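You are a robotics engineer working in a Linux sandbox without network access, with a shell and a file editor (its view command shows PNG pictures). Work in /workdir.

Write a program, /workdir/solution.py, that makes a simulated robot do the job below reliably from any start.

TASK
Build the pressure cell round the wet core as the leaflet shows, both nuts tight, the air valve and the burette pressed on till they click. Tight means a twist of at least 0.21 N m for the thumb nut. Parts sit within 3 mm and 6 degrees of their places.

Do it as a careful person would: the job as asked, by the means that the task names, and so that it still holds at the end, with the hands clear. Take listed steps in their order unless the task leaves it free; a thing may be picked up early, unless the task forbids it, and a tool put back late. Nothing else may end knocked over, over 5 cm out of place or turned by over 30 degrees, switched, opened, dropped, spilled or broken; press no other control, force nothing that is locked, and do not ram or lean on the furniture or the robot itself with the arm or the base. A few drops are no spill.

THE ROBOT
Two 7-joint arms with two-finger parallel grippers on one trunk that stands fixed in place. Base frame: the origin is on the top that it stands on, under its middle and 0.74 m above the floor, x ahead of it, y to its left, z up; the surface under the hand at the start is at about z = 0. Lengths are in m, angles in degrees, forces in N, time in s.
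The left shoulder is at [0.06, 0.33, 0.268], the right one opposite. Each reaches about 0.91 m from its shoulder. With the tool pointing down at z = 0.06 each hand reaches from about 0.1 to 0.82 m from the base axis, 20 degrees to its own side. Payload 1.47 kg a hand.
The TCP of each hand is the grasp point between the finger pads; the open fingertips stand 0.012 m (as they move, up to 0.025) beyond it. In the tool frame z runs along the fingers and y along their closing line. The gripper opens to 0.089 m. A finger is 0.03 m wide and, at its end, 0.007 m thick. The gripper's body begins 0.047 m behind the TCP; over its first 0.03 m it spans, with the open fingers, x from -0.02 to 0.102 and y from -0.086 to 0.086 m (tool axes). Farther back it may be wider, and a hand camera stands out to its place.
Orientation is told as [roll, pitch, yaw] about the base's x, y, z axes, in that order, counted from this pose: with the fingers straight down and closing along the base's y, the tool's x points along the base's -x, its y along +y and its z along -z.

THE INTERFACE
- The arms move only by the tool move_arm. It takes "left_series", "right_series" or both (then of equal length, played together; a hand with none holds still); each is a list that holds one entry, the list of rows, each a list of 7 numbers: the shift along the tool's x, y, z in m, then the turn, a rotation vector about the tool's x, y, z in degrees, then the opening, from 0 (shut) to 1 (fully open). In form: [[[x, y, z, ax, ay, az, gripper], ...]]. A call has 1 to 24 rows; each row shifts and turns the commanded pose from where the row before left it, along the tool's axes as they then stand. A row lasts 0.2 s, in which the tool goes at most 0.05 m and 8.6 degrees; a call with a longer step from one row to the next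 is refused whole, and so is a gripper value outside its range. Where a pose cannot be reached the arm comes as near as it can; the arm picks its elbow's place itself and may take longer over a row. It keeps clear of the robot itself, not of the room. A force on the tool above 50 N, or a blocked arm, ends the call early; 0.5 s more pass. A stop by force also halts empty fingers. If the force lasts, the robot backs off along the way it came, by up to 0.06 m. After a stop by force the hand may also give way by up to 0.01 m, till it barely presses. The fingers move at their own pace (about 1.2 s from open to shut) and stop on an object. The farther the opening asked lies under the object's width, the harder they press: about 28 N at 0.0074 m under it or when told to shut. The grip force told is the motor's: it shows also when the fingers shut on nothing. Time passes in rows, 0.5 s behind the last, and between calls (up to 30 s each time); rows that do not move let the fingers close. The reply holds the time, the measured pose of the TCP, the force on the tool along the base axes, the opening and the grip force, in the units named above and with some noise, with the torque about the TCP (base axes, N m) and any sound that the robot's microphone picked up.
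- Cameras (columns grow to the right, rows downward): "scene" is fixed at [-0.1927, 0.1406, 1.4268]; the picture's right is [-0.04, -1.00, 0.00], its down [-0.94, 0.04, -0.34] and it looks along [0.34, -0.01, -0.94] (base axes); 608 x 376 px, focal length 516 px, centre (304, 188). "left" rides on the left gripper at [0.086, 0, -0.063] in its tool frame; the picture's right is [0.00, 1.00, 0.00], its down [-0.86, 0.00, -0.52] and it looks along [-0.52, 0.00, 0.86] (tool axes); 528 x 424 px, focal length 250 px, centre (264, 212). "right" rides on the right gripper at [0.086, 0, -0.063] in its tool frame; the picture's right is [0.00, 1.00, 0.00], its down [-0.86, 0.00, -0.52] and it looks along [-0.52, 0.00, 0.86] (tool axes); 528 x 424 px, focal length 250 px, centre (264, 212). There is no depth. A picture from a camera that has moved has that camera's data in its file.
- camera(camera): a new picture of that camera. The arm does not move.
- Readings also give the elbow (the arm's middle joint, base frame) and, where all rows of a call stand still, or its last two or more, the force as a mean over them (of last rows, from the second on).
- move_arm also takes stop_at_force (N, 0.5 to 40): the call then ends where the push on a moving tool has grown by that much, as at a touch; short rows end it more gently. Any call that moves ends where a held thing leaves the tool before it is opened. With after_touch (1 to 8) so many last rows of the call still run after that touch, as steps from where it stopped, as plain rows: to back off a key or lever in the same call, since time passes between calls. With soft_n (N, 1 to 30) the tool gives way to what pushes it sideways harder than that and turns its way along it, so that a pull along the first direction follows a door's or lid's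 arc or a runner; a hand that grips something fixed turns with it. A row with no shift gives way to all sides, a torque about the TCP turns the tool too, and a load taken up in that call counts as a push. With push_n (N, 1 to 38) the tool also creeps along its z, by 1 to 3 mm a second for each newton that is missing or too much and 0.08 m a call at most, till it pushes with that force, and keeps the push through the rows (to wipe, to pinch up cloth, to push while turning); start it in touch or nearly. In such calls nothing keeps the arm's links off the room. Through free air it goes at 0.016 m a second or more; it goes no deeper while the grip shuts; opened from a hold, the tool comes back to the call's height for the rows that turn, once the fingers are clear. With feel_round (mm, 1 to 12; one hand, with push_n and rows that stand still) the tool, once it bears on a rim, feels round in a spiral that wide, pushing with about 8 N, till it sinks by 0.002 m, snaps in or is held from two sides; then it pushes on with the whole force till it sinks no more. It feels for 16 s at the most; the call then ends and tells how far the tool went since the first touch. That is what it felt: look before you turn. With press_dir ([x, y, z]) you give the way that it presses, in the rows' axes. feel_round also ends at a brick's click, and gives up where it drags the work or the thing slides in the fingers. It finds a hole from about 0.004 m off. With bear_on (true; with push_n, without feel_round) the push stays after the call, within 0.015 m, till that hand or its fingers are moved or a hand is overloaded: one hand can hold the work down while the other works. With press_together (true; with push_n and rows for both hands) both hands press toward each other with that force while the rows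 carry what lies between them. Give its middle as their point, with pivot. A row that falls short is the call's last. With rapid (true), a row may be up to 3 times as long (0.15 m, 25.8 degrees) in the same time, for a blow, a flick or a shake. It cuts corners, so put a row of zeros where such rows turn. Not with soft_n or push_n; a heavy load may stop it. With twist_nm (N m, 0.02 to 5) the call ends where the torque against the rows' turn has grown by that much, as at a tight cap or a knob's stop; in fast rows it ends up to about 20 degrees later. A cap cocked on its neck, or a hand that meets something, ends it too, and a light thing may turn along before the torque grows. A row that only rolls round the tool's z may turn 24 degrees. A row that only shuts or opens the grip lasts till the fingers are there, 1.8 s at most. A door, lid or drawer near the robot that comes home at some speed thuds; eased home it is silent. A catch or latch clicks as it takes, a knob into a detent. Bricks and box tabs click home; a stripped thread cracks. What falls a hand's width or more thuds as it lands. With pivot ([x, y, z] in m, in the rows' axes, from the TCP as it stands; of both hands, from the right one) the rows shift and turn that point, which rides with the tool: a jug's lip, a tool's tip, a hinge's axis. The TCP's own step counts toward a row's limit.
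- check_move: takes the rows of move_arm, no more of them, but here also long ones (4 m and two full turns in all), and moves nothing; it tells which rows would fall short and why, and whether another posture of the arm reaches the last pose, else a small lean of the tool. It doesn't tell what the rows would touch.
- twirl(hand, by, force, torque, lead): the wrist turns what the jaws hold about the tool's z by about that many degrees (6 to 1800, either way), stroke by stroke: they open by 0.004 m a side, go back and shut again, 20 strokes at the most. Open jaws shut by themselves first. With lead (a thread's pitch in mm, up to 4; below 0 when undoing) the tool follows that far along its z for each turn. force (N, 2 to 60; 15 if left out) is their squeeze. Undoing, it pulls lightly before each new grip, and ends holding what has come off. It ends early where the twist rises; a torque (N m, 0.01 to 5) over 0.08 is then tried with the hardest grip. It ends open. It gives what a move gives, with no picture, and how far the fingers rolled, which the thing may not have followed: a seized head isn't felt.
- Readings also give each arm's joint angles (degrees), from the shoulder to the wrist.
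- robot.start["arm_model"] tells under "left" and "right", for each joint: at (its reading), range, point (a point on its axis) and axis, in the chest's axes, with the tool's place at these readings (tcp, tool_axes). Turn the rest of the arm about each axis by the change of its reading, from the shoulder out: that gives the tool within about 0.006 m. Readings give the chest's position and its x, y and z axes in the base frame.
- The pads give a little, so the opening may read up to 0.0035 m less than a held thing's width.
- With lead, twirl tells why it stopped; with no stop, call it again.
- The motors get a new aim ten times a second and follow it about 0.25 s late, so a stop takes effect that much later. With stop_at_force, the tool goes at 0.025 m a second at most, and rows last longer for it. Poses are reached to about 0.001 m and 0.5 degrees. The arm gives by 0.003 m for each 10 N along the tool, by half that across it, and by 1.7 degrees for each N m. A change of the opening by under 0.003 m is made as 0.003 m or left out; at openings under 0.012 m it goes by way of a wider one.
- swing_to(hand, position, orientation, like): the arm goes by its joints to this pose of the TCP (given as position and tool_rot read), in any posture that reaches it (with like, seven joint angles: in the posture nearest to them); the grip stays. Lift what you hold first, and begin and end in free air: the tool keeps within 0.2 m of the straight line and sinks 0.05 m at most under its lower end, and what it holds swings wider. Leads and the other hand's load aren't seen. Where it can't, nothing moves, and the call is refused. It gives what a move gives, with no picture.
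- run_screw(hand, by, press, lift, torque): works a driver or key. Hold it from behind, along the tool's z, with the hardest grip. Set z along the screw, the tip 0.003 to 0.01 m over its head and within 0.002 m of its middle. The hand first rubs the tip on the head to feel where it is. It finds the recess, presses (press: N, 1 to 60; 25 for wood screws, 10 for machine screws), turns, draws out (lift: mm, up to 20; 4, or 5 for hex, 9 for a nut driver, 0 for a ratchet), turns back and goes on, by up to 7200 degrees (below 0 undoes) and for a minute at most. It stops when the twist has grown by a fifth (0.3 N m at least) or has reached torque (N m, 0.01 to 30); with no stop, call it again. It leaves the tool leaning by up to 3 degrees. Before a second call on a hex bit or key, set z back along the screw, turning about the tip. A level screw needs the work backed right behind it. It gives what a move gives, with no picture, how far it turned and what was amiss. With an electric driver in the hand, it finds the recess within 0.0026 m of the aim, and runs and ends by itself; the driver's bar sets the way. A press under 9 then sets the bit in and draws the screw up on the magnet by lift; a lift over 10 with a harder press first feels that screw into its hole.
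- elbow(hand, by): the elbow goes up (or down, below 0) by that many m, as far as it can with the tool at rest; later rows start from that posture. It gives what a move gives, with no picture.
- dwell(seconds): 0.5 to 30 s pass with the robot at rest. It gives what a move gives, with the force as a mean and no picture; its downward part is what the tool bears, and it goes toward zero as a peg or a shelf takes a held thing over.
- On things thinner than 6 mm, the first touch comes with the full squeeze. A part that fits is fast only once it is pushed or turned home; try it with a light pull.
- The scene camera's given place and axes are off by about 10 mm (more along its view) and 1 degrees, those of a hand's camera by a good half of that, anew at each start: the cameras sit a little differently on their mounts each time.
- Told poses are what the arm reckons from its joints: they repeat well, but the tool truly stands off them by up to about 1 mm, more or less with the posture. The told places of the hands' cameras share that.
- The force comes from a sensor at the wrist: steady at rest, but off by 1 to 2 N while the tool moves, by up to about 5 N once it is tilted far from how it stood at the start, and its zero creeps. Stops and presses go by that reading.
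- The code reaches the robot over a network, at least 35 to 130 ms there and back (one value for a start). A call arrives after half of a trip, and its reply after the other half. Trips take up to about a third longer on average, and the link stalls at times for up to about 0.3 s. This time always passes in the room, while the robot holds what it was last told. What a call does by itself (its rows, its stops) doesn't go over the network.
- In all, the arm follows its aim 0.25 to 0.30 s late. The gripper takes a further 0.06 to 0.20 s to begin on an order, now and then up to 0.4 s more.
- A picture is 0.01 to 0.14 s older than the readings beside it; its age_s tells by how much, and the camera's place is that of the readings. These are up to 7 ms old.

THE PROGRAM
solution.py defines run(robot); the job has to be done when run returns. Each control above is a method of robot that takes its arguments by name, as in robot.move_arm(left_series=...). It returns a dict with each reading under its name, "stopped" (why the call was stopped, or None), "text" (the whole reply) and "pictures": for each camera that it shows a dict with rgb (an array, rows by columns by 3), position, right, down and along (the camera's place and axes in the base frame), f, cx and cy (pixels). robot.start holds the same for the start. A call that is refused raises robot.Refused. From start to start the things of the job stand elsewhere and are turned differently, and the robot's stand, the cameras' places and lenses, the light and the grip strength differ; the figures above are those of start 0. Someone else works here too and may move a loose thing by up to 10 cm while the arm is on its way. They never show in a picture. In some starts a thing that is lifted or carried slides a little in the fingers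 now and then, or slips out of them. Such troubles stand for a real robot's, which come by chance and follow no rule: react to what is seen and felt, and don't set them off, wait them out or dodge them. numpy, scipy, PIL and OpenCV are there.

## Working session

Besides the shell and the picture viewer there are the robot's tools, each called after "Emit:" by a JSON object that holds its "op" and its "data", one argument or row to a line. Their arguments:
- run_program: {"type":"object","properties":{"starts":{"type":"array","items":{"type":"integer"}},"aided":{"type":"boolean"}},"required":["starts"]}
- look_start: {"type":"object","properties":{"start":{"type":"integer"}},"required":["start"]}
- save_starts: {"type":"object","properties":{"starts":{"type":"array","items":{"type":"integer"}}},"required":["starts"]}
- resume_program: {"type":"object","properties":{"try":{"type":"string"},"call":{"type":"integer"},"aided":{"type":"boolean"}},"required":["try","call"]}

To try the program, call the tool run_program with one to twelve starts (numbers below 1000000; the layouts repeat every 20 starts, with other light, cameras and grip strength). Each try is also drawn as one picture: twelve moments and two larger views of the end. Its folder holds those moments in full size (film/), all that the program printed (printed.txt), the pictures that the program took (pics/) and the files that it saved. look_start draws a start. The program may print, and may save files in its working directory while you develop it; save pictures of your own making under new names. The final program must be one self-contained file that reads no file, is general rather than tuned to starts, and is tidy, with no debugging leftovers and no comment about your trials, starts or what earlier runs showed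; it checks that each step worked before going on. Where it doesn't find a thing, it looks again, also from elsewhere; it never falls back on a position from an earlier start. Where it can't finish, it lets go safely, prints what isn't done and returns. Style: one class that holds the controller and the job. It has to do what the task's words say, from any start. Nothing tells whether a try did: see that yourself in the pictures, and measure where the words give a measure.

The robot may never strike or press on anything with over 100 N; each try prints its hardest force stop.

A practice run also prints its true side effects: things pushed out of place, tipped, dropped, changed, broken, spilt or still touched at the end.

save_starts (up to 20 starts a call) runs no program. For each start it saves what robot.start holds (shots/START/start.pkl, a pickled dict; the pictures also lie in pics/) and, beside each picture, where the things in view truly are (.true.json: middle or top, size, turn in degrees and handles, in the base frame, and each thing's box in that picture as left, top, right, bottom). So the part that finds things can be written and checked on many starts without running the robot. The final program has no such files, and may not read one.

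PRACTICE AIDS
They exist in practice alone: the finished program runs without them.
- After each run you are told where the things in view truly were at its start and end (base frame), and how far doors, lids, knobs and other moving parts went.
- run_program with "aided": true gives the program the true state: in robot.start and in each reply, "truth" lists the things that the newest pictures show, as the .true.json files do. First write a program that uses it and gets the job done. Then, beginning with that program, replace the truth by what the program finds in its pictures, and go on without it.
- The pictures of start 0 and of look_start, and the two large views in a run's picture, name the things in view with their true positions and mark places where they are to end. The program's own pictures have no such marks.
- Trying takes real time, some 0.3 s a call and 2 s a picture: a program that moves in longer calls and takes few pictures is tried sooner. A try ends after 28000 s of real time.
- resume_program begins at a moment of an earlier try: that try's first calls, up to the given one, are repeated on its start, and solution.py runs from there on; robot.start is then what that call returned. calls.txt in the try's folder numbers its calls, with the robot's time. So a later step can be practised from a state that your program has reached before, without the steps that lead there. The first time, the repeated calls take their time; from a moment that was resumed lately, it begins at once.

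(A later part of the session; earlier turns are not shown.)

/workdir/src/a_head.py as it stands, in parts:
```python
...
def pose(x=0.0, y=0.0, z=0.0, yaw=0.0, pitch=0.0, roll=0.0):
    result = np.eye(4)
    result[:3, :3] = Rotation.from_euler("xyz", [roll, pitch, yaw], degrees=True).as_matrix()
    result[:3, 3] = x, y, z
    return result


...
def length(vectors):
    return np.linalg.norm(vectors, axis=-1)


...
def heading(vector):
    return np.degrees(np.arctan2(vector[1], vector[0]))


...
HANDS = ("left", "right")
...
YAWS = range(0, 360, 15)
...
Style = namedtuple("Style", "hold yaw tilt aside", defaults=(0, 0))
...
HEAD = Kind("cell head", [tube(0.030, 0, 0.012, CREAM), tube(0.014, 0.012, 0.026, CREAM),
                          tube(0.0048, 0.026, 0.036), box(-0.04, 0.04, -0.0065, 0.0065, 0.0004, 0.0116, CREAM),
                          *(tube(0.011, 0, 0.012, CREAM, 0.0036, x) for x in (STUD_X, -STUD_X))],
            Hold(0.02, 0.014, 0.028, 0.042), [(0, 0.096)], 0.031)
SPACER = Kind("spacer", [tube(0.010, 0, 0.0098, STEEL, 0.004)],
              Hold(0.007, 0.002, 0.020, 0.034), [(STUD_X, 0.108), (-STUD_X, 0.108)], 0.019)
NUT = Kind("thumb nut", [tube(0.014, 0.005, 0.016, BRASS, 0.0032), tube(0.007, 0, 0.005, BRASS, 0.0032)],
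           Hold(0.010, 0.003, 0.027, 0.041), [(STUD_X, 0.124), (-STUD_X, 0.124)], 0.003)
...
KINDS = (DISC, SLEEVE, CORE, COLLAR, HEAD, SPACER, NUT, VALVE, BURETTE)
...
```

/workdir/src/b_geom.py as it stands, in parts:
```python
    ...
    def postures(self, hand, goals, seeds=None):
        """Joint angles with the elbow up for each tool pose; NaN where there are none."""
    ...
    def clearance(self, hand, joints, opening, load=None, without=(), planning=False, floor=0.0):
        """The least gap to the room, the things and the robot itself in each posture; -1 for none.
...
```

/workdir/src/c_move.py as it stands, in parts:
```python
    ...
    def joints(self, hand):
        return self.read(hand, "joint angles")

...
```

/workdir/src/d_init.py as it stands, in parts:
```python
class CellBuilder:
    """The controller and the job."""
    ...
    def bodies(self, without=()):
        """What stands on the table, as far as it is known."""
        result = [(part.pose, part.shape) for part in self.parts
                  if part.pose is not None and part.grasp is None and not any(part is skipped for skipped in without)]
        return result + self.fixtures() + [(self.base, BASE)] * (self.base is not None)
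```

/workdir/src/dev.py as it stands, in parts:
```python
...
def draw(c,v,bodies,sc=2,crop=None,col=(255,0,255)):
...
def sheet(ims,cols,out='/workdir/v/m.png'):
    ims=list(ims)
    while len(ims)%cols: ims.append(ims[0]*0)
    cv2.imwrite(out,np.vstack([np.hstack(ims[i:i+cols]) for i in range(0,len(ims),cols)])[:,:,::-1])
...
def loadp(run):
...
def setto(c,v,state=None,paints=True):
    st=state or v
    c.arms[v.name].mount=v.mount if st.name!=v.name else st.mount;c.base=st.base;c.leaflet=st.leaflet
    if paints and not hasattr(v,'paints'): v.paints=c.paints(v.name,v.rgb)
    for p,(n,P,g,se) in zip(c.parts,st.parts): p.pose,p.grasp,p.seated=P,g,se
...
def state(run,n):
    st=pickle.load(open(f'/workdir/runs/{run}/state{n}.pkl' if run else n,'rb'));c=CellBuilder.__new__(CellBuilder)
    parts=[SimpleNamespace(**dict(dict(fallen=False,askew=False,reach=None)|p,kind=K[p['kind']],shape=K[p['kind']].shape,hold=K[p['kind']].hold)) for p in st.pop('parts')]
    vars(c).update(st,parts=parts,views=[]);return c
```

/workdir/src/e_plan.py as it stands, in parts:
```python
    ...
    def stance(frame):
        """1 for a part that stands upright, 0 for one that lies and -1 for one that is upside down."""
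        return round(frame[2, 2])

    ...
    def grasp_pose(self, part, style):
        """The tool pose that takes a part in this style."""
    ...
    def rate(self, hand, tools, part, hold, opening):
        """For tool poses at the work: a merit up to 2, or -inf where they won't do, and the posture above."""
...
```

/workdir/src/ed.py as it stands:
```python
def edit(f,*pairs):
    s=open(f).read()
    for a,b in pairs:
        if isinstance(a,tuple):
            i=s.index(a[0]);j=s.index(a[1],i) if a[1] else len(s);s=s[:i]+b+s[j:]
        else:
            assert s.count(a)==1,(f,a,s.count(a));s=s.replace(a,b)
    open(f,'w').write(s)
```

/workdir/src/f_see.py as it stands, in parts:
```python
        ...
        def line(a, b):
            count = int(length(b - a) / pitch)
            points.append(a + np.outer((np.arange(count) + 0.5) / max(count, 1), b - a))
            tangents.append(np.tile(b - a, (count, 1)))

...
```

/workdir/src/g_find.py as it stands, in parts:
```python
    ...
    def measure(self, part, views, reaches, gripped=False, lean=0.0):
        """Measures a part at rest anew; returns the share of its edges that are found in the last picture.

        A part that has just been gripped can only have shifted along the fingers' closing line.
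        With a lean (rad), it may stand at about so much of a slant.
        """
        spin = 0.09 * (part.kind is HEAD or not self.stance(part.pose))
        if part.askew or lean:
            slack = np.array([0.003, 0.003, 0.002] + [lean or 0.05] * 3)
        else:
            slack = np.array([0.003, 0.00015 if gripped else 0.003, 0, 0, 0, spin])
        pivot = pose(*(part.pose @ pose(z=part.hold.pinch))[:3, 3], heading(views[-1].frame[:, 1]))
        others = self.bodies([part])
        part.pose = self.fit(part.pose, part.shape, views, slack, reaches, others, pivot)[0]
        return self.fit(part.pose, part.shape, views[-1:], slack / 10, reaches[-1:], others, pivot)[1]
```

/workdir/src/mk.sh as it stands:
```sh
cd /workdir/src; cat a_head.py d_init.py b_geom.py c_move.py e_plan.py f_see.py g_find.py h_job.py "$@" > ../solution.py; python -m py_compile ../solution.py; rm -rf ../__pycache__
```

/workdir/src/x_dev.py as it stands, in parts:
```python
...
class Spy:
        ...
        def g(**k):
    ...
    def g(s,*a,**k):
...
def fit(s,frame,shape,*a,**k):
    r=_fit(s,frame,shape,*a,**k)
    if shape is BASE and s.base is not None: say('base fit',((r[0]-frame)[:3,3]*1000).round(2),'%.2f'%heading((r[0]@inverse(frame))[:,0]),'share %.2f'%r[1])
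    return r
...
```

```bash
cd /workdir/src; W=900 python an.py 037
```

```text
== 037_start200
  sleeve #64 | slid28[-1.1, -0.0, -3.0]/-0.9 ; slid29[-0.2, -0.4, 8.8]/-2.1
  spacer #158 | plan left,S(105,-30,0) ; slid56[2.0, 0.1, 0.2]/-2.9
  nut #480 | thud ; FAILED travel ( ; LOSEnut,0.3434 0.0315 0.2115 ; snut0,No ; snut0,No ; snut0.58 ; snut0.67 ; snut0.76 ; snut0.72 ; snut0.79 ; snut0.75 ; plan left,S(255,0,0)
  burette #618 | slid108[0.4, 0.1, 1.4]/0.5 ; snap20
== 037_start220
  core #88 | LOSEnut, 0.2425 -0.0426 0. 
  spacer #160 | plan left,S(105,-30,0)
  nut #232 | LOSEnut, 0.2428 -0.0419 0.  ; nopick ; snut0.61 ; plan left,S(270,0,0)
== 037_start221
  spacer #158 | plan right,S(255,-15,0)
  nut #245 | plan left,S(105,-15,0)
  nut #270 | slid77[0.4, -0.0, 2.3]/0.9
== 037_start222
  spacer #199 | plan left,S(120,-30,0)
  tighten #271 | 1900 ; 1900 ; 240 ; 240 ; 240 ; 200H0.23) ; 43T ; 0T
== 037_start223
  tighten #325 | 1900 ; 1900 ; 240 ; 240 ; 240 ; 200H0.23) ; 43T ; 1T
== 037_start224
  sleeve #64 | LOSEsleeve,0.6952 0.4767 0.  ; nopick ; ssle0.57 ; plan left,S(285,0,0)
  spacer #183 | plan left,S(165,-15,0)
  spacer #207 | plan left,S(180,-15,0)
  nut #231 | slid73[0.1, 0.0, 1.4]/0.8
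  tighten #277 | 1900 ; 1900 ; 240 ; 240 ; 240 ; 200H0.27) ; 16T ; 0T
== 037_start226
  head #136 | plan left,S(180,-15,0)
  spacer #161 | plan left,S(180,-15,0)
  tighten #255 | 1900 ; 1900 ; 240 ; 240 ; 240 ; 200H0.28) ; 17T ; 10T
  valve #317 | plan left,S(0,40,0) ; thud ; LOSEvalve, 0.2359 -0.0195 0.1974 ; sval0,No ; sval0,No ; sval0.63 ; sval0.60 ; sval0.57 ; sval0.59 ; sval0.53 ; sval0.54 ; plan left,S(180,35,0) ; plan left,S(0,35,0) ; snap20
== 037_start227
  sleeve #63 | slid28[-0.2, -0.1, -1.3]/-0.4
  nut #212 | STOP#225 'stopped in row 5 (left hand): the held thing '} ; LOSEnut, 0.2697 -0.1824 0.1978 ; snut0,No ; snut0,No ; snut0.56 ; snut0.44 ; FAILED look_at  ; snut0.29 ; snut0.26 ; FAILED look_at  ; snut0.43 ; snut0.40 ; NOPLAN ; LOSEnut, 0.1101 -0.3933 0.016  ; snut0,No ; snut0,No ; FAILED look_at  ; snut0.49 ; snut0.58 ; FAILED look_at  ; snut0.32 ; snut0.32 ; FAILED look_at  ; snut0.46 ; snut0.42 ; NOPLAN ; LOSEnut, 0.1105 -0.3936 0.016  ; snut0,No ; snut0,No ; FAILED look_at  ; snut0.53 ; snut0.51 ; FAILED look_at  ; snut0.36 ; snut0.35 ; FAILED look_at  ; REFUSED swing_to { ; FAILED travel ( ; snut0.37 ; snut0.47 ; NOPLAN ; LOSEnut, 0.1084 -0.3922 -0.0037 ; snut0,No ; snut0,No ; FAILED look_at  ; snut0.44 ; snut0.53 ; FAILED look_at  ; snut0.32 ; snut0.30 ; FAILED look_at  ; snut0.46 ; snut0.47 ; NOPLAN ; LOSEnut, 0.1107 -0.3937 0.016  ; snut0,No ; snut0,No ; FAILED look_at  ; snut0.49 
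== 037_start229
  spacer #226 | plan right,S(135,15,0) ; LOSE(spacer,0.3717 0.0488 0.  ; nopick ; sspa0.48 ; plan right,S(120,0,0)
== 037_start230
  core #89 | plan left,S(180,15,0)
== 037_start231
  sleeve #64 | LOSEsleeve,0.3907 0.3523 0.  ; nopick ; ssle0.59 ; plan left,S(225,0,0)
== 037_start235
  sleeve #64 | slid28[-1.4, 0.4, -0.4]/-1.8
  tighten #252 | 1900 ; 1900 ; 240 ; 240 ; 240 ; 199H0.28) ; 34T ; 2T
  burette #346 | slid99[-1.3, 0.1, 0.6]/-1.1 ; snap20
```

```bash
cd /workdir/runs/037_start227; n=$(grep -n 'install (thumb' trace.txt | head -1 | cut -d: -f1); sed -n "$n,\$p" trace.txt | cut -c1-210 | head -120
```

```text
 > install (thumb nut,P[0.0475 0.     0.124 ]/0) t=287 #212 w=603
   > find_parts (left,(thumb nut,thumb nut)) t=287 #212 w=603
   plan (thumb nut,P[0.3803 0.1472 0.124 ]/0,0) = (left,S(240,0,0),[ 68  17   0 100   0  63 128])
   > pick (left,thumb nut,S(240,0,0),[ 68  17   0 100   0  63 128]) t=287 #212 w=604
     > approach (left,thumb nut,S(240,0,0),[ 68  17   0 100   0  63 128]) t=287 #212 w=604
       measure (thumb nut,(view66)) P[ 0.2696 -0.1828  0.    ]/0 0.9153
       measure (thumb nut,(view66,view67)) P[ 0.2696 -0.1825  0.    ]/0 0.9759
       #220 move_arm {'stop_at_force': 8} [0.2699, -0.183, 0.0285] [0.1, 0.0, -120.0] w 0.0407 F [-0.8, 0.4, 1.1] M [-0.08, -0.12, -0.01] {}
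       measure (thumb nut,(view67,view68)) P[ 0.2696 -0.1828  0.    ]/0 0.8783
       #222 move_arm {'stop_at_force': 8} [0.2699, -0.1829, 0.0288] [0.1, 0.0, -120.0] w 0.0407 F [-0.8, 0.3, 1.0] M [-0.06, -0.12, -0.01] {}
     < approach True
     measure (thumb nut,(view69)) P[ 0.27   -0.1831  0.    ]/0 0.9315
     #225 move_arm {} [0.2697, -0.1824, 0.1978] [0.1, 0.0, -120.0] w 0.0 F [-0.6, 0.3, 0.2] M [-0.05, -0.07, -0.01] {'stopped': 'stopped in row 5 (left hand): the held thing '}
   < pick True
   > deliver (left,thumb nut,P[0.3803 0.1472 0.124 ]/0) t=304 #225 w=633
     > release (left,None) t=304 #225 w=634
     lose (thumb nut,P[ 0.2697 -0.1824  0.1978]/0) = None
   > find_parts (left,(thumb nut,thumb nut)) t=306 #227 w=638
     search ['thumb nut'] 0 (0,None) 
     search ['thumb nut'] 0 (0,None) askew
     search ['thumb nut'] 1 (0.563,P[ 0.1134 -0.3917  0.    ]/0) 
     search ['thumb nut'] 1 (0.441,P[ 0.1306 -0.3815  0.02  ]/87) askew
     FAILED look_at (left,arr,0.3,-25.76,25)
     search ['thumb nut'] 2 (0.2962,P[ 0.1099 -0.3932  0.016 ]/0) 
     search ['thumb nut'] 2 (0.2673,P[ 0.1018 -0.3955 -0.0023]/45) askew
     FAILED look_at (left,arr,0.3,214,25)
     search ['thumb nut'] 3 (0.4379,P[ 0.1101 -0.3933  0.016 ]/0) 
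     search ['thumb nut'] 3 (0.4047,P[ 0.102  -0.3949 -0.0023]/45) askew
   plan (thumb nut,P[0.3803 0.1472 0.124 ]/0,0) = None
   lose (thumb nut,P[ 0.1101 -0.3933  0.016 ]/0) = None
   > find_parts (left,(thumb nut,thumb nut)) t=329 #238 w=682
     search ['thumb nut'] 0 (0,None) 
     search ['thumb nut'] 0 (0,None) askew
     FAILED look_at (left,arr,0.3,93.97,25)
     search ['thumb nut'] 1 (0.4933,P[ 0.104  -0.3912  0.014 ]/90) 
     search ['thumb nut'] 1 (0.5854,P[ 0.1106 -0.388   0.0037]/51) askew
     FAILED look_at (left,arr,0.3,-25.96,25)
     search ['thumb nut'] 2 (0.3273,P[ 0.1104 -0.3938  0.016 ]/0) 
     search ['thumb nut'] 2 (0.3205,P[ 0.1051 -0.3825 -0.0121]/37) askew
     FAILED look_at (left,arr,0.3,214,25)
     search ['thumb nut'] 3 (0.4636,P[ 0.1105 -0.3936  0.016 ]/0) 
     search ['thumb nut'] 3 (0.4254,P[ 0.1054 -0.3921 -0.0022]/33) askew
   plan (thumb nut,P[0.3803 0.1472 0.124 ]/0,0) = None
   lose (thumb nut,P[ 0.1105 -0.3936  0.016 ]/0) = None
   > find_parts (left,(thumb nut,thumb nut)) t=352 #248 w=725
     search ['thumb nut'] 0 (0,None) 
     search ['thumb nut'] 0 (0,None) askew
     FAILED look_at (left,arr,0.3,94,25)
     search ['thumb nut'] 1 (0.5314,P[ 0.1102 -0.412   0.014 ]/90) 
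     search ['thumb nut'] 1 (0.5133,P[ 0.114  -0.394   0.0029]/31) askew
     FAILED look_at (left,arr,0.3,-26.12,25)
     search ['thumb nut'] 2 (0.3643,P[ 0.1106 -0.394   0.016 ]/0) 
     search ['thumb nut'] 2 (0.3561,P[ 0.1103 -0.3902 -0.0049]/22) askew
     FAILED look_at (left,arr,0.3,214,25)
     REFUSED swing_to {'hand': 'right', 'position': [0.15, -0.38, 0.16], 'orientation': [-5.23, -11.89, -173.48], 'like': [-24.55, -74.47, -0.51, 174.39, -2.11, 92.94, -30.49]} it found no way there; nothing mo
     FAILED travel (right,[  3 -70   0 169  -5  88 -31],P[ 0.1959 -0.3426  0.1842]/9)
     search ['thumb nut'] 3 (0.3771,P[ 0.1109 -0.394   0.    ]/0) 
     search ['thumb nut'] 3 (0.4726,P[ 0.1084 -0.3922 -0.0037]/11) askew
   plan (thumb nut,P[0.3803 0.1472 0.124 ]/0,0) = None
   lose (thumb nut,P[ 0.1084 -0.3922 -0.0037]/11) = None
   > find_parts (left,(thumb nut,thumb nut)) t=375 #258 w=770
     search ['thumb nut'] 0 (0,None) 
     search ['thumb nut'] 0 (0,None) askew
     FAILED look_at (left,arr,0.3,93.84,25)
     search ['thumb nut'] 1 (0.4459,P[ 0.1187 -0.4095  0.014 ]/90) 
     search ['thumb nut'] 1 (0.5313,P[ 0.1132 -0.3961  0.0016]/14) askew
     FAILED look_at (left,arr,0.3,-25.8,25)
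     search ['thumb nut'] 2 (0.3238,P[ 0.1106 -0.3939  0.016 ]/0) 
     search ['thumb nut'] 2 (0.3031,P[ 0.1126 -0.3786 -0.0086]/51) askew
     FAILED look_at (left,arr,0.3,214,25)
     search ['thumb nut'] 3 (0.4629,P[ 0.1107 -0.3937  0.016 ]/0) 
     search ['thumb nut'] 3 (0.472,P[ 0.109  -0.3933 -0.0047]/7) askew
   plan (thumb nut,P[0.3803 0.1472 0.124 ]/0,0) = None
   lose (thumb nut,P[ 0.1107 -0.3937  0.016 ]/0) = None
   > find_parts (left,(thumb nut,thumb nut)) t=395 #267 w=810
     search ['thumb nut'] 0 (0,None) 
     search ['thumb nut'] 0 (0,None) askew
     FAILED look_at (left,arr,0.3,94.01,25)
     search ['thumb nut'] 1 (0.496,P[ 0.1181 -0.4095  0.014 ]/90) 
     search ['thumb nut'] 1 (0.5442,P[ 0.114  -0.3982  0.0017]/18) askew
     FAILED look_at (left,arr,0.3,-25.5,25)
     search ['thumb nut'] 2 (0.3313,P[ 0.1105 -0.3938  0.016 ]/0) 
     search ['thumb nut'] 2 (0.3102,P[ 0.1054 -0.3875 -0.0052]/37) askew
     FAILED look_at (left,arr,0.3,214,25)
     search ['thumb nut'] 3 (0.4624,P[ 0.1105 -0.3937  0.016 ]/0) 
     search ['thumb nut'] 3 (0.4274,P[ 0.106  -0.3908 -0.0027]/32) askew
   plan (thumb nut,P[0.3803 0.1472 0.124 ]/0,0) = None
   lose (thumb nut,P[ 0.1105 -0.3937  0.016 ]/0) = None
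   > find_parts (left,(thumb nut,thumb nut)) t=416 #276 w=852
     search ['thumb nut'] 0 (0,None) 
     search ['thumb nut'] 0 (0,None) askew
     FAILED look_at (left,arr,0.3,94,25)
     search ['thumb nut'] 1 (0.604,P[ 0.1106 -0.3941  0.016 ]/0) 
     search ['thumb nut'] 1 (0.5276,P[ 0.1087 -0.3961  0.0017]/14) askew
     FAILED look_at (left,arr,0.3,-26,25)
     search ['thumb nut'] 2 (0.3364,P[ 0.1104 -0.3941  0.016 ]/0) 
     search ['thumb nut'] 2 (0.2994,P[ 0.1053 -0.3806 -0.0114]/43) askew
     FAILED look_at (left,arr,0.3,214,25)
     search ['thumb nut'] 3 (0.479,P[ 0.1105 -0.394   0.016 ]/0) 
     search ['thumb nut'] 3 (0.406,P[ 0.1056 -0.3936 -0.0031]/31) askew
   plan (thumb nut,P[0.3803 0.1472 0.124 ]/0,0) = None
   lose (thumb nut,P[ 0.1105 -0.394   0.016 ]/0) = None
   > find_parts (left,(thumb nut,thumb nut)) t=438 #286 w=895
     search ['thumb nut'] 0 (0,None) 
     search ['thumb nut'] 0 (0,None) askew
     FAILED look_at (left,arr,0.3,94,25)
     search ['thumb nut'] 1 (0.4698,P[ 0.1174 -0.4106  0.014 ]/90) 
     search ['thumb nut'] 1 (0.5583,P[ 0.1138 -0.3999  0.002 ]/17) askew
     FAILED look_at (left,arr,0.3,-25.78,25)
     search ['thumb nut'] 2 (0.3338,P[ 0.1109 -0.3937  0.016 ]/0) 
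     search ['thumb nut'] 2 (0.3173,P[ 0.1051 -0.3835 -0.0076]/46) askew
     FAILED look_at (left,arr,0.3,214,25)
     search ['thumb nut'] 3 (0.4648,P[ 0.1108 -0.3935  0.016 ]/0) 
     search ['thumb nut'] 3 (0.4113,P[ 0.1055 -0.3903 -0.002 ]/38) askew
   plan (thumb nut,P[0.3803 0.1472 0.124 ]/0,0) = None
   lose (thumb nut,P[ 0.1108 -0.3935  0.016 ]/0) = None
   > find_parts (left,(thumb nut,thumb nut)) t=461 #296 w=936
     search ['thumb nut'] 0 (0,None) 
     search ['thumb nut'] 0 (0,None) askew
     FAILED look_at (left,arr,0.3,94.03,25)
```

View /workdir/runs/037_start227/film.png

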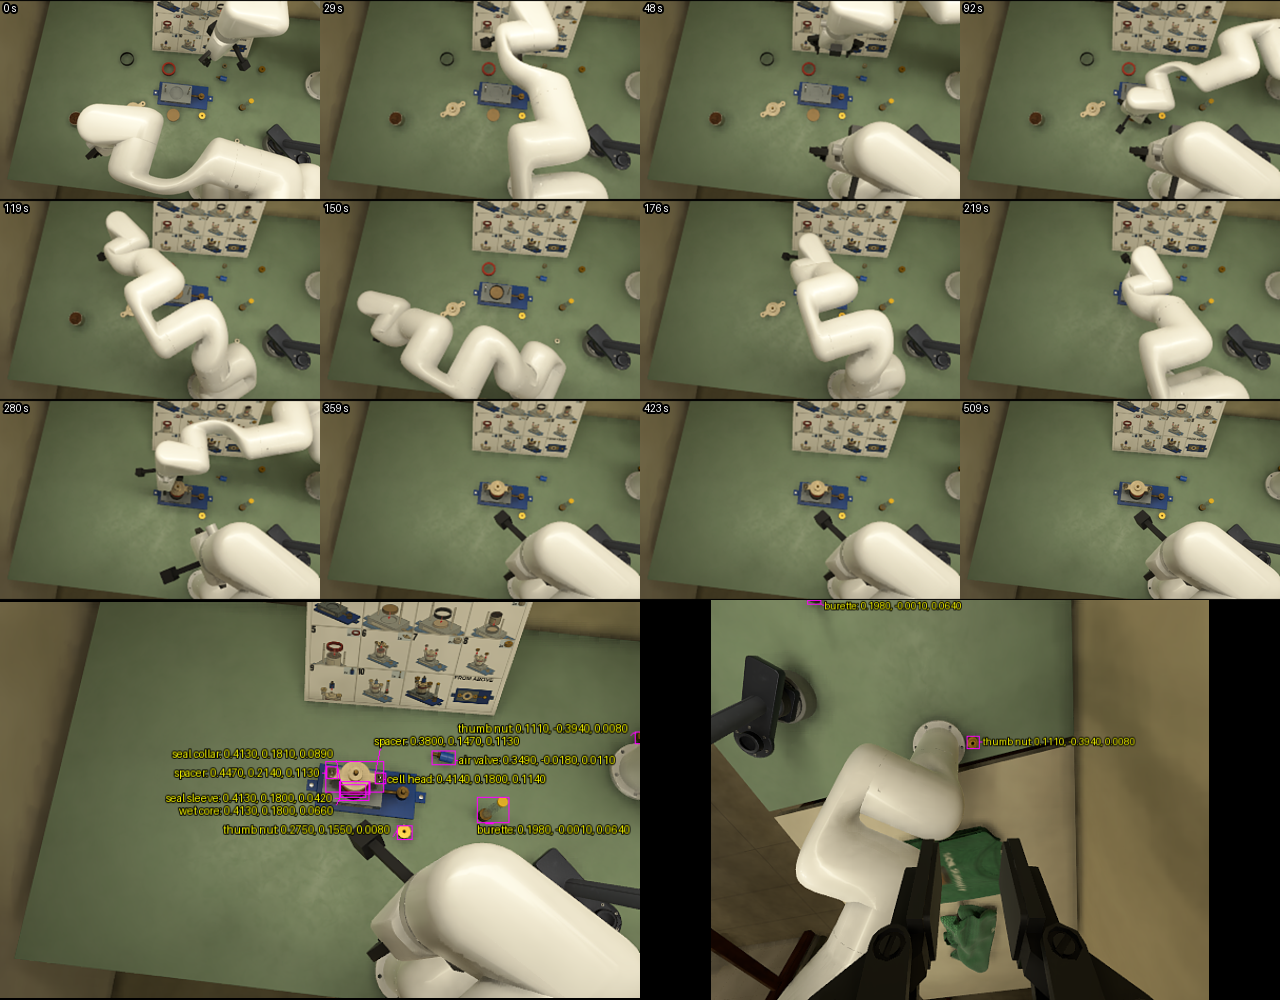

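```bash
cd /workdir/src; sed -n 30,60p dev.py; cat > t48.py <<'E'
from dev import *
c=state(None,'/workdir/runs/037_start227/state212.pkl')
for p in c.parts: p.shape=p.kind.shape
nut=min([p for p in c.parts if p.kind is NUT],key=lambda p:p.pose[1,3]);nut.pose=pose(0.1106,-0.3938,0.016,roll=180)
print(c.walls,[a.parked for a in c.arms.values()],c.joints('left'),c.joints('right'))
hold=NUT.hold._replace(low=0.002)
for hand in HANDS:
  for tilt in (30,45,55,60,65,-30,-45,-60):
    styles=[Style(hold,y,tilt) for y in YAWS];tools=[c.grasp_pose(nut,s) for s in styles]
    m,q=c.rate(hand,tools,nut,hold,hold.wide)
    J=c.postures(hand,tools);g=c.clearance(hand,J,hold.wide,None,[nut],planning=True)
    print(hand,tilt,'merit %.2f'%m.max(),'best low gap %.4f'%g.max(),YAWS[g.argmax()],J[g.argmax()].round(),(~np.isnan(J[:,0])).sum())
E
python t48.py
```

```text
            if k.name==t['name']:
                x,y,z=t['centre'];h=max(s.middle[2]+s.half[2] for s in k.shape)
                P=pose(x,y,t['foot_top_z'][0],t['yaw']) if t['tilt']<45 else pose(x,y,z,t['yaw'],90)@pose(z=-h/2)
                out.append(SimpleNamespace(kind=k,shape=k.shape,pose=P))
    return out
def truth_leaflet(TR):
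    L=[t for t in TR if t['name']=='leaflet'][0];return pose(*L['centre'][:2],0,L['yaw'])@pose(y=-0.095)@SHEET_LEAN
K={k.name:k for k in KINDS}
def loadp(run):
    import glob
    d=glob.glob(f'/workdir/runs/*{run}*')[-1] if not os.path.isdir(f'/workdir/runs/{run}') else f'/workdir/runs/{run}'
    P=pickle.load(open(d+'/pics.pkl','rb'));s=int(d.split('start')[-1])%20
    c=CellBuilder(SimpleNamespace(start=pickle.load(open(f'/workdir/shots/{s}/start.pkl','rb'))));V=[]
    c.greens=dict.fromkeys(c.greens,0)
    for p in P:
        v=SimpleNamespace(**p);v.rgb=cv2.imdecode(p['jpg'],1);v.fingers=[(v.frame,c.finger_shape(min(v.width,FULL_OPENING)))];V.append(v)
    return c,V
def setto(c,v,state=None,paints=True):
    st=state or v
    c.arms[v.name].mount=v.mount if st.name!=v.name else st.mount;c.base=st.base;c.leaflet=st.leaflet
    if paints and not hasattr(v,'paints'): v.paints=c.paints(v.name,v.rgb)
    for p,(n,P,g,se) in zip(c.parts,st.parts): p.pose,p.grasp,p.seated=P,g,se
def overlay(c,V,i,sc=2,crop=None,after=True):
    v=V[i];setto(c,v,V[min(i+after,len(V)-1)],False);B=[]
    for p,(n,P,g,se) in zip(c.parts,v.parts):
        if p.grasp is not None: B.insert(0,(v.frame@p.grasp,p.shape))
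        elif g is not None: B.insert(0,(v.frame@g,p.shape))
        elif p.pose is not None: B.append((p.pose,p.shape))
    if c.base is not None: B.append((c.base,BASE))
    im=draw(c,v,B,sc) if B else cv2.resize(v.rgb,None,fx=sc,fy=sc)
    if crop: im=np.ascontiguousarray(im[int(crop[1]*sc):int(crop[3]*sc),int(crop[0]*sc):int(crop[2]*sc)])
[(array([0., 1.]), np.float64(0.7960000038146973)), (array([ 0.7013, -0.7128]), np.float64(0.5930302788635852)), (array([ 1., -0.]), np.float64(0.9959999918937683)), (array([0.7926, 0.6097]), np.float64(1.0869923303213354)), (array([0.6961, 0.7179]), np.float64(1.0531815394444177))] [True, False] [ -0.2 -52.    0.  107.    0.1 125.   73.4] [52.8 43.8  3.2 55.9 -2.2 80.5 10.5]
left 30 merit -inf best low gap -0.0374 15 [  77.   70.    0.   44.   32.   68. -101.] 11
left 45 merit -inf best low gap -0.0304 15 [  73.   75.    0.   39.   47.   75. -109.] 11
left 55 merit -inf best low gap -0.0340 30 [  72.   63.    0.   67.   67.   60. -119.] 10
left 60 merit -inf best low gap -0.0337 30 [  71.   64.    0.   66.   72.   64. -123.] 10
left 65 merit -inf best low gap -0.0336 30 [  69.   66.    0.   65.   76.   67. -126.] 10
left -30 merit -inf best low gap -0.0348 195 [77. 70.  0. 44. 32. 68. 79.] 11
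left -45 merit -inf best low gap -0.0304 195 [73. 75.  0. 39. 47. 75. 71.] 11
left -60 merit -inf best low gap -0.0345 210 [71. 64.  0. 66. 72. 64. 57.] 9
right 30 merit -inf best low gap -1.0000 0 [nan nan nan nan nan nan nan] 0
right 45 merit -inf best low gap -1.0000 0 [nan nan nan nan nan nan nan] 0
right 55 merit -inf best low gap -1.0000 0 [nan nan nan nan nan nan nan] 0
right 60 merit -inf best low gap -1.0000 0 [nan nan nan nan nan nan nan] 0
right 65 merit -inf best low gap -1.0000 0 [nan nan nan nan nan nan nan] 0
right -30 merit -inf best low gap -1.0000 0 [nan nan nan nan nan nan nan] 0
right -45 merit -inf best low gap -0.0045 120 [-57.  -3.   0. 166.   2.  62.   1.] 12
right -60 merit -inf best low gap -0.0357 60 [-102.   11.    0.  161.   17.   67.    3.] 18
```

```bash
cd /workdir/runs/037_start200; n=$(grep -n 'install (spacer' trace.txt | head -1 | cut -d: -f1); m=$(grep -n 'install (thumb' trace.txt | head -1 | cut -d: -f1); sed -n "$n,${m}p" trace.txt | grep -v 'settle\|move_arm' | sed 's/  */ /g' | cut -c1-150 | awk '/proud/{if($2!=p||1){s=s" "$2"["$4 $5 $6"]"; c++; if(c%200==0){print s;s=""}};next}{if(s)print s;s="";print}' | cut -c1-900 | head -70
```

```text
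 > install (spacer,P[0.0475 0. 0.108 ]/0) t=224 #158 w=511
 > find_parts (left,(spacer,spacer)) t=224 #158 w=511
 plan (spacer,P[0.3804 0.1468 0.108 ]/0,0) = (left,S(105,-30,0),[ 71 -45 0 158 -2 97 -4])
 > pick (left,spacer,S(105,-30,0),[ 71 -45 0 158 -2 97 -4]) t=224 #158 w=512
 > approach (left,spacer,S(105,-30,0),[ 71 -45 0 158 -2 97 -4]) t=224 #158 w=512
 measure (spacer,(view52)) P[0.1075 0.2227 0. ]/0 0.56
 measure (spacer,(view52,view53)) P[0.1075 0.2242 0. ]/0 0.4079
 measure (spacer,(view53,view54)) P[0.1077 0.2244 0. ]/0 0.4639
 < approach True
 measure (spacer,(view55)) P[0.1083 0.2245 0. ]/0 0.5806
 < pick True
 > deliver (left,spacer,P[0.3804 0.1468 0.108 ]/0) t=237 #170 w=537
 > insert (left,spacer,P[0.3804 0.1468 0.108 ]/0) t=240 #172 w=543
 load view56 shift [2.04 0.07 0.24] turn [-0. -2.9 -0. ]
 load view57 shift [0.14 0.22 0. ] turn [-0. -0. -0.]
 base fit [0.44 0.17 0.05] 0.07 share 0.93
 17.3[[-0.19-0.59]] 17.3[[-0.19-0.59]] 17.3[[-0.19-0.59]] 17.7[[1.210.21]] 17.7[[1.210.21]] 17.7[[1.210.21]] 17.6[[0.140.87]] 17.6[[0.140.87]] 17.6[[0.140.87]] 17.7[[-0.361.17]] 17.7[[-0.361.17]] 17.7[[-0.361.17]] 17.6[[-0.61-0.7]] 17.6[[-0.61-0.7]] 17.6[[-0.61-0.7]] 16.8[[-1.49-0.79]] 16.8[[-1.49-0.79]] 16.8[[-1.49-0.79]] 17.7[[0.14-1.03]] 17.7[[0.14-1.03]] 17.7[[0.14-1.03]] 22.0[[0.19-0.9]
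 load view58 shift [ 0. 0.01 -0. ] turn [-0. -0. 0.]
 base fit [ 0.47 0.03 -0.19] 0.05 share 0.92
 17.8[[-0.30.23]] 17.8[[-0.30.23]] 17.8[[-0.30.23]] 17.8[[0.60.33]] 17.8[[0.60.33]] 17.8[[0.60.33]] 17.8[[0.270.32]] 17.8[[0.270.32]] 17.8[[0.270.32]] 17.9[[-0.270.69]] 17.9[[-0.270.69]] 17.9[[-0.270.69]] 17.9[[-0.87-0.31]] 17.9[[-0.87-0.31]] 17.9[[-0.87-0.31]] 16.7[[-1.8-0.87]] 16.7[[-1.8-0.87]] 16.7[[-1.8-0.87]] 17.9[[0.4-0.87]] 17.9[[0.4-0.87]] 17.9[[0.4-0.87]] 18.0[[1.670.02]] 18.0[[1.670.02]] 18.0[[1.670.02]] 17.9[[1.871.22]] 17.9[[1.871.22]] 17.9[[1.871.22]] 17.9[[0.431.99]] 17.9[[0.431.99]] 17.9[[0.431.99]] 18.0[[-0.31.43]] 18.0[[-0.31.43]] 18.0[[-0.31.43]] 17.7[[-1.20.83]] 17.7[[-1.20.83]] 17.7[[-1.20.83]] 16.1[[-2.670.19]] 16.1[[-2.670.19]] 16.1[[-2.670.19]] 17.1[[-1.7-1.16]] 17.1[[-1.7-1.16]] 17.1[[-1.7-1.16]] 17.0[[-2.-1.16]] 17.0[[-2.-1.16]] 17.0[[-2.-1.16]] 17.7[[-0.37-1.21]] 17.7[[-0.37-1.21]] 17.7[[-0.37-1.21]] 18.0[[1.33-1.81]] 18.0[[1.33-1.81]] 18.0[[1.33-1.81]] 17.9[[1.
 load view59 shift [ 0. 0. -0.] turn [-0. -0. 0.]
 base fit [ 0.37 0.11 -0.2 ] 0.07 share 0.92
 17.7[[-0.58-0.39]] 17.7[[-0.58-0.39]] 17.7[[-0.58-0.39]] 17.9[[1.220.21]] 17.9[[1.220.21]] 17.9[[1.220.21]] 17.9[[-0.080.71]] 17.9[[-0.080.71]] 17.9[[-0.080.71]] 18.0[[-0.581.51]] 18.0[[-0.581.51]] 18.0[[-0.581.51]] 17.2[[-1.48-0.39]] 17.2[[-1.48-0.39]] 17.2[[-1.48-0.39]] 17.8[[-0.6-0.84]] 17.8[[-0.6-0.84]] 17.8[[-0.6-0.84]] 17.8[[0.4-0.94]] 17.8[[0.4-0.94]] 17.8[[0.4-0.94]] 18.0[[1.9-0.24]] 18.0[[1.9-0.24]] 18.0[[1.9-0.24]] 17.8[[1.521.51]] 17.8[[1.521.51]] 17.8[[1.521.51]] 17.8[[0.721.71]] 17.8[[0.721.71]] 17.8[[0.721.71]] 17.8[[-0.282.41]] 17.8[[-0.282.41]] 17.8[[-0.282.41]] 17.8[[-1.031.14]] 17.8[[-1.031.14]] 17.8[[-1.031.14]] 16.7[[-2.480.11]] 16.7[[-2.480.11]] 16.7[[-2.480.11]] 16.2[[-2.58-0.89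]] 16.2[[-2.58-0.89]] 16.2[[-2.58-0.89]] 16.7[[-2.01-1.64]] 16.7[[-2.01-1.64]] 16.7[[-2.01-1.64]] 17.8[[-0.33-1.86]] 17.8[[-0.33-1.86]] 17.8[[-0.33-1.86]] 17.8[[1.14-2.22]] 17.8[[1.14-2.22]]
 < insert P[0.3808 0.1469 0.1078]/0
 > release (left,P[0.3808 0.1469 0.1078]/0) t=528 #431 w=1109
 > inspect (left,spacer,P[0.3808 0.1469 0.1078]/0) t=531 #433 w=1115
 match 0.81
 measure (spacer,(view60)) P[0.3826 0.1473 0.1078]/0 0.9697
 > install (spacer,P[-0.0475 0. 0.108 ]/0) t=531 #434 w=1116
 > find_parts (left,(spacer)) t=531 #434 w=1116
 plan (spacer,P[0.4478 0.2138 0.108 ]/0,0) = (left,S(90,0,0),[ 77 -7 0 130 0 57 -13])
 > pick (left,spacer,S(90,0,0),[ 77 -7 0 130 0 57 -13]) t=531 #434 w=1117
 > approach (left,spacer,S(90,0,0),[ 77 -7 0 130 0 57 -13]) t=531 #434 w=1117
 measure (spacer,(view61)) P[ 0.1584 -0.0777 0. ]/0 0.9524
 measure (spacer,(view61,view62)) P[ 0.1586 -0.078 0. ]/0 0.8209
 measure (spacer,(view62,view63)) P[ 0.1587 -0.0777 0. ]/0 0.8462
 < approach True
 measure (spacer,(view64)) P[ 0.1583 -0.0776 0. ]/0 0.7455
 < pick True
 > deliver (left,spacer,P[0.4478 0.2138 0.108 ]/0) t=545 #446 w=1140
 > insert (left,spacer,P[0.4478 0.2138 0.108 ]/0) t=548 #448 w=1148
 load view65 shift [-0.58 -0.01 0. ] turn [ 0. -0. 0.]
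 load view66 shift [ 0.04 -0.07 0. ] turn [ 0. 0. -0.]
 base fit [-0.81 0.26 -0.04] -0.14 share 0.93
 -0.4[[0.62-0.25]] -0.4[[0.62-0.25]]
 < insert P[0.4471 0.2139 0.108 ]/0
 > release (left,P[0.4471 0.2139 0.108 ]/0) t=557 #455 w=1170
 > inspect (left,spacer,P[0.4471 0.2139 0.108 ]/0) t=559 #457 w=1174
 match 0.87
 measure (spacer,(view67)) P[0.4466 0.213 0.108 ]/0 0.8333
 > install (thumb nut,P[0.0475 0. 0.124 ]/0) t=559 #458 w=1175
```

```bash
cd /workdir/src; sed -n 60,80p dev.py; cat > t49.py <<'E'
from dev import *
c,V=loadp('037_start200');ims=[]
for i in (52,53,54,55,56,57):
    v=V[i];setto(c,v,V[i+1],False);p=min([p for p in c.parts if p.kind is SPACER],key=lambda p:-p.pose[1,3])
    F=v.frame@p.grasp if p.grasp is not None else p.pose
    ims.append(draw(c,v,[(F,p.shape)],4,(420,400)))
sheet(ims,3)
E
python t49.py; grep -n 'spacer' ../runs/037_start200/trace.txt | head -8 | cut -c1-150
```

```text
    if crop: im=np.ascontiguousarray(im[int(crop[1]*sc):int(crop[3]*sc),int(crop[0]*sc):int(crop[2]*sc)])
    cv2.putText(im,f'{i} {v.name[0]} {v.ctx.split("/")[-1]}',(3,14),0,0.5,(255,255,0),1);return im
def state(run,n):
    st=pickle.load(open(f'/workdir/runs/{run}/state{n}.pkl' if run else n,'rb'));c=CellBuilder.__new__(CellBuilder)
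    parts=[SimpleNamespace(**dict(dict(fallen=False,askew=False,reach=None)|p,kind=K[p['kind']],shape=K[p['kind']].shape,hold=K[p['kind']].hold)) for p in st.pop('parts')]
    vars(c).update(st,parts=parts,views=[]);return c
19:     search ['spacer'] 19 (0.6278,P[0.1079 0.2212 0.    ]/0) 
20:     search ['spacer'] 19 (0.5204,P[ 0.1576 -0.08    0.    ]/0) 
155: > install (spacer,P[0.0475 0.     0.108 ]/0) t=224 #158 w=511
156:   > find_parts (left,(spacer,spacer)) t=224 #158 w=511
157:   plan (spacer,P[0.3804 0.1468 0.108 ]/0,0) = (left,S(105,-30,0),[ 71 -45   0 158  -2  97  -4])
158:   > pick (left,spacer,S(105,-30,0),[ 71 -45   0 158  -2  97  -4]) t=224 #158 w=512
159:     > approach (left,spacer,S(105,-30,0),[ 71 -45   0 158  -2  97  -4]) t=224 #158 w=512
160:       measure (spacer,(view52)) P[0.1075 0.2227 0.    ]/0 0.56
```

View /workdir/v/m.png

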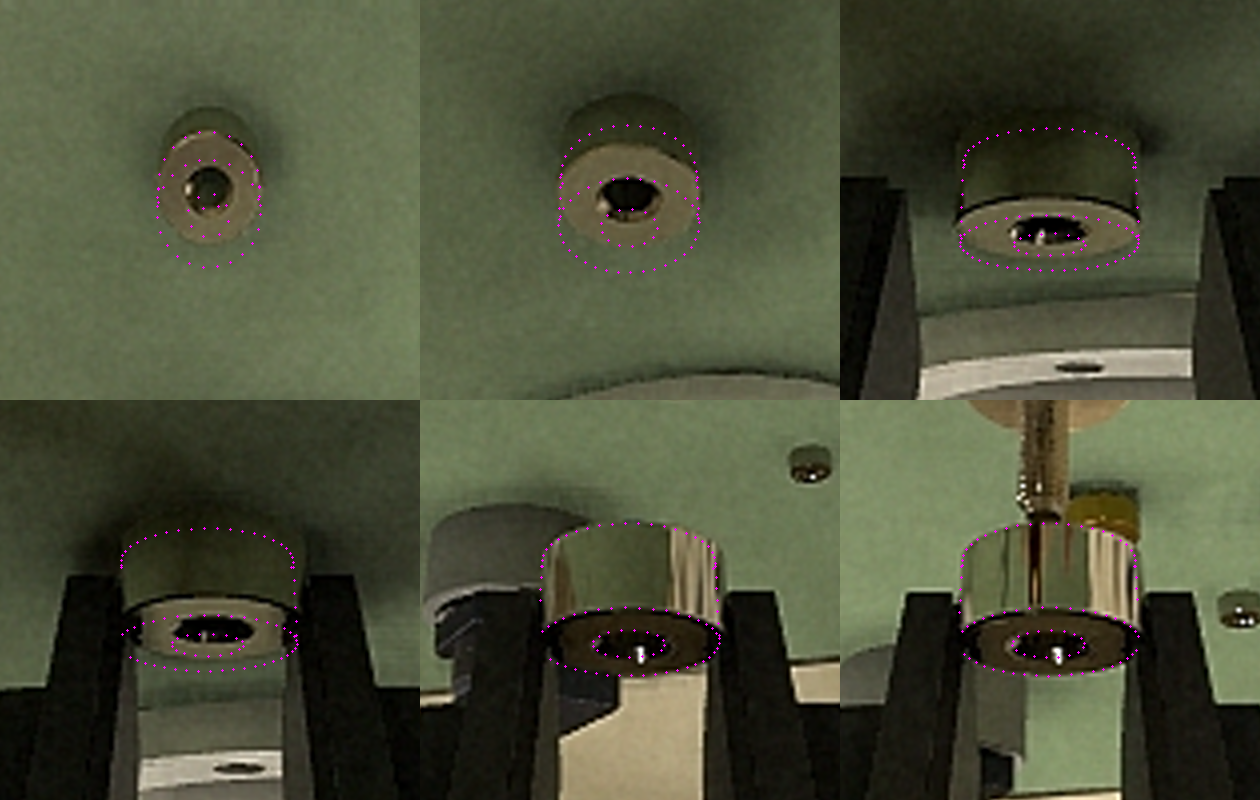

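```bash
cd /workdir/src; python - <<'E'
from ed import edit
edit('g_find.py',
("""        others = self.bodies([part])
        part.pose = self.fit(part.pose, part.shape, views, slack, reaches, others, pivot)[0]
        return self.fit(part.pose, part.shape, views[-1:], slack / 10, reaches[-1:], others, pivot)[1]
""","""        others, fits = self.bodies([part]), []
        for off in (0,) if gripped else (0, 0.004, -0.004):
            shift = pose(*off * pivot[:3, 1])
            frame = self.fit(shift @ part.pose, part.shape, views, slack, reaches, others, shift @ pivot)[0]
            share = self.fit(frame, part.shape, views[-1:], slack / 10, reaches[-1:], others, pivot)[1]
            fits.append((share - 0.1 * bool(off), frame))
        share, part.pose = max(fits, key=first)
        return share
"""),
("""        A part that has just been gripped can only have shifted along the fingers' closing line.
""","""        A part that has just been gripped can only have shifted along the fingers' closing line. Any other is
        also tried a little nearer and farther, since its upper rim is easily taken for its lower one.
"""))
E
cat > t50.py <<'E'
from dev import *
import glob
NEW=CellBuilder.measure
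def OLD(self, part, views, reaches, gripped=False, lean=0.0):
        spin = 0.09 * (part.kind is HEAD or not self.stance(part.pose))
        if part.askew or lean: slack = np.array([0.003, 0.003, 0.002] + [lean or 0.05] * 3)
        else: slack = np.array([0.003, 0.00015 if gripped else 0.003, 0, 0, 0, spin])
        pivot = pose(*(part.pose @ pose(z=part.hold.pinch))[:3, 3], heading(views[-1].frame[:, 1]))
        others = self.bodies([part])
        part.pose = self.fit(part.pose, part.shape, views, slack, reaches, others, pivot)[0]
        return self.fit(part.pose, part.shape, views[-1:], slack / 10, reaches[-1:], others, pivot)[1]
rng=np.random.default_rng(0);R={}
for d in sorted(glob.glob('/workdir/runs/%s*'%sys.argv[1])):
    c,V=loadp(d.split('/')[-1]);i=0
    while i<len(V)-3:
        v=V[i]
        if not all(w.ctx.endswith('approach') for w in V[i:i+3]) or V[i+3].ctx.endswith('approach') and 'tighten' not in v.ctx: i+=1;continue
        setto(c,v,None,False);tcp=V[i+2].frame[:3,3]
        p=min([p for p in c.parts if p.pose is not None],key=lambda p:length((p.pose@pose(z=p.kind.hold.pinch))[:3,3]-tcp+0.015*V[i+2].frame[:3,2]*-1));P0=p.pose;res={}
        for name,f in (('old',OLD),('new',NEW)):
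            p.pose=P0
            for k in range(3): sh=f(c,p,V[i:i+k+1][-2:],(7,5,3,2))
            res[name]=p.pose,sh
        dd=length((res['old'][0]-res['new'][0])[:3,3])*1000
        if dd>0.3 or res['new'][1]<0.55: print(d[-12:],i,p.kind.name,'diff %.1f old %.2f new %.2f'%(dd,res['old'][1],res['new'][1]),res['old'][0][:2,3],res['new'][0][:2,3],flush=True)
        ref=res['new'][0]
        for _ in range(2):
            a=rng.random()*6.28;S=pose(0.005*np.cos(a),0.005*np.sin(a))@ref
            for name,f in (('old',OLD),('new',NEW)):
                p.pose=S
                for k in range(3): f(c,p,V[i:i+k+1][-2:],(7,5,3,2))
                R.setdefault((p.kind.name,name),[]).append(length((p.pose-ref)[:3,3])>0.001)
        i+=3
for k in KINDS: print(k.name,[(sum(R[k.name,n]),len(R[k.name,n])) for n in ('old','new') if (k.name,n) in R])
E
(OMP_NUM_THREADS=1 timeout 560 python t50.py 037 > o1.txt 2>&1 & OMP_NUM_THREADS=1 timeout 560 python t50.py 032 > o2.txt 2>&1; wait); cat o1.txt o2.txt | cut -c1-150
```

```text
037_start200 52 spacer diff 5.6 old 0.46 new 0.88 [0.1077 0.2244] [0.1091 0.2189]
037_start222 59 spacer diff 1.5 old 0.86 new 0.78 [0.1169 0.1876] [0.1173 0.1863]
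037_start223 31 wet core diff 0.0 old 0.53 new 0.53 [0.6647 0.2904] [0.6647 0.2904]
porous disc [(np.int64(0), 24), (np.int64(0), 24)]
seal sleeve [(np.int64(0), 24), (np.int64(0), 24)]
wet core [(np.int64(0), 24), (np.int64(0), 24)]
seal collar [(np.int64(0), 24), (np.int64(0), 24)]
cell head [(np.int64(0), 24), (np.int64(0), 24)]
spacer [(np.int64(17), 48), (np.int64(9), 48)]
thumb nut [(np.int64(1), 92), (np.int64(1), 92)]
air valve [(np.int64(0), 26), (np.int64(0), 26)]
burette [(np.int64(0), 22), (np.int64(0), 22)]
032_start201 54 spacer diff 1.2 old 0.44 new 0.56 [0.1925 0.1083] [0.1922 0.1071]
032_start208 96 air valve diff 0.0 old 0.31 new 0.31 [0.4937 0.0977] [0.4937 0.0977]
032_start214 38 seal collar diff 0.3 old 0.53 new 0.53 [0.1704 0.1925] [0.1702 0.1925]
032_start216 22 porous disc diff 0.0 old 0.03 new 0.03 [0.4081 0.2877] [0.4081 0.2877]
032_start216 55 seal collar diff 10.1 old 0.18 new 0.88 [0.3365 0.2334] [0.3342 0.2235]
032_start216 82 spacer diff 0.3 old 0.48 new 0.53 [0.0198 0.2076] [0.02   0.2079]
032_start217 67 spacer diff 1.6 old 0.54 new 0.56 [ 0.3292 -0.2187] [ 0.3296 -0.2172]
032_start217 81 thumb nut diff 0.0 old 0.51 new 0.51 [ 0.1867 -0.2758] [ 0.1867 -0.2758]
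porous disc [(np.int64(0), 34), (np.int64(0), 34)]
seal sleeve [(np.int64(0), 26), (np.int64(0), 26)]
wet core [(np.int64(0), 26), (np.int64(0), 26)]
seal collar [(np.int64(0), 34), (np.int64(0), 34)]
cell head [(np.int64(0), 26), (np.int64(0), 26)]
spacer [(np.int64(21), 48), (np.int64(7), 48)]
thumb nut [(np.int64(1), 96), (np.int64(0), 96)]
air valve [(np.int64(4), 30), (np.int64(2), 30)]
burette [(np.int64(1), 26), (np.int64(0), 26)]
```

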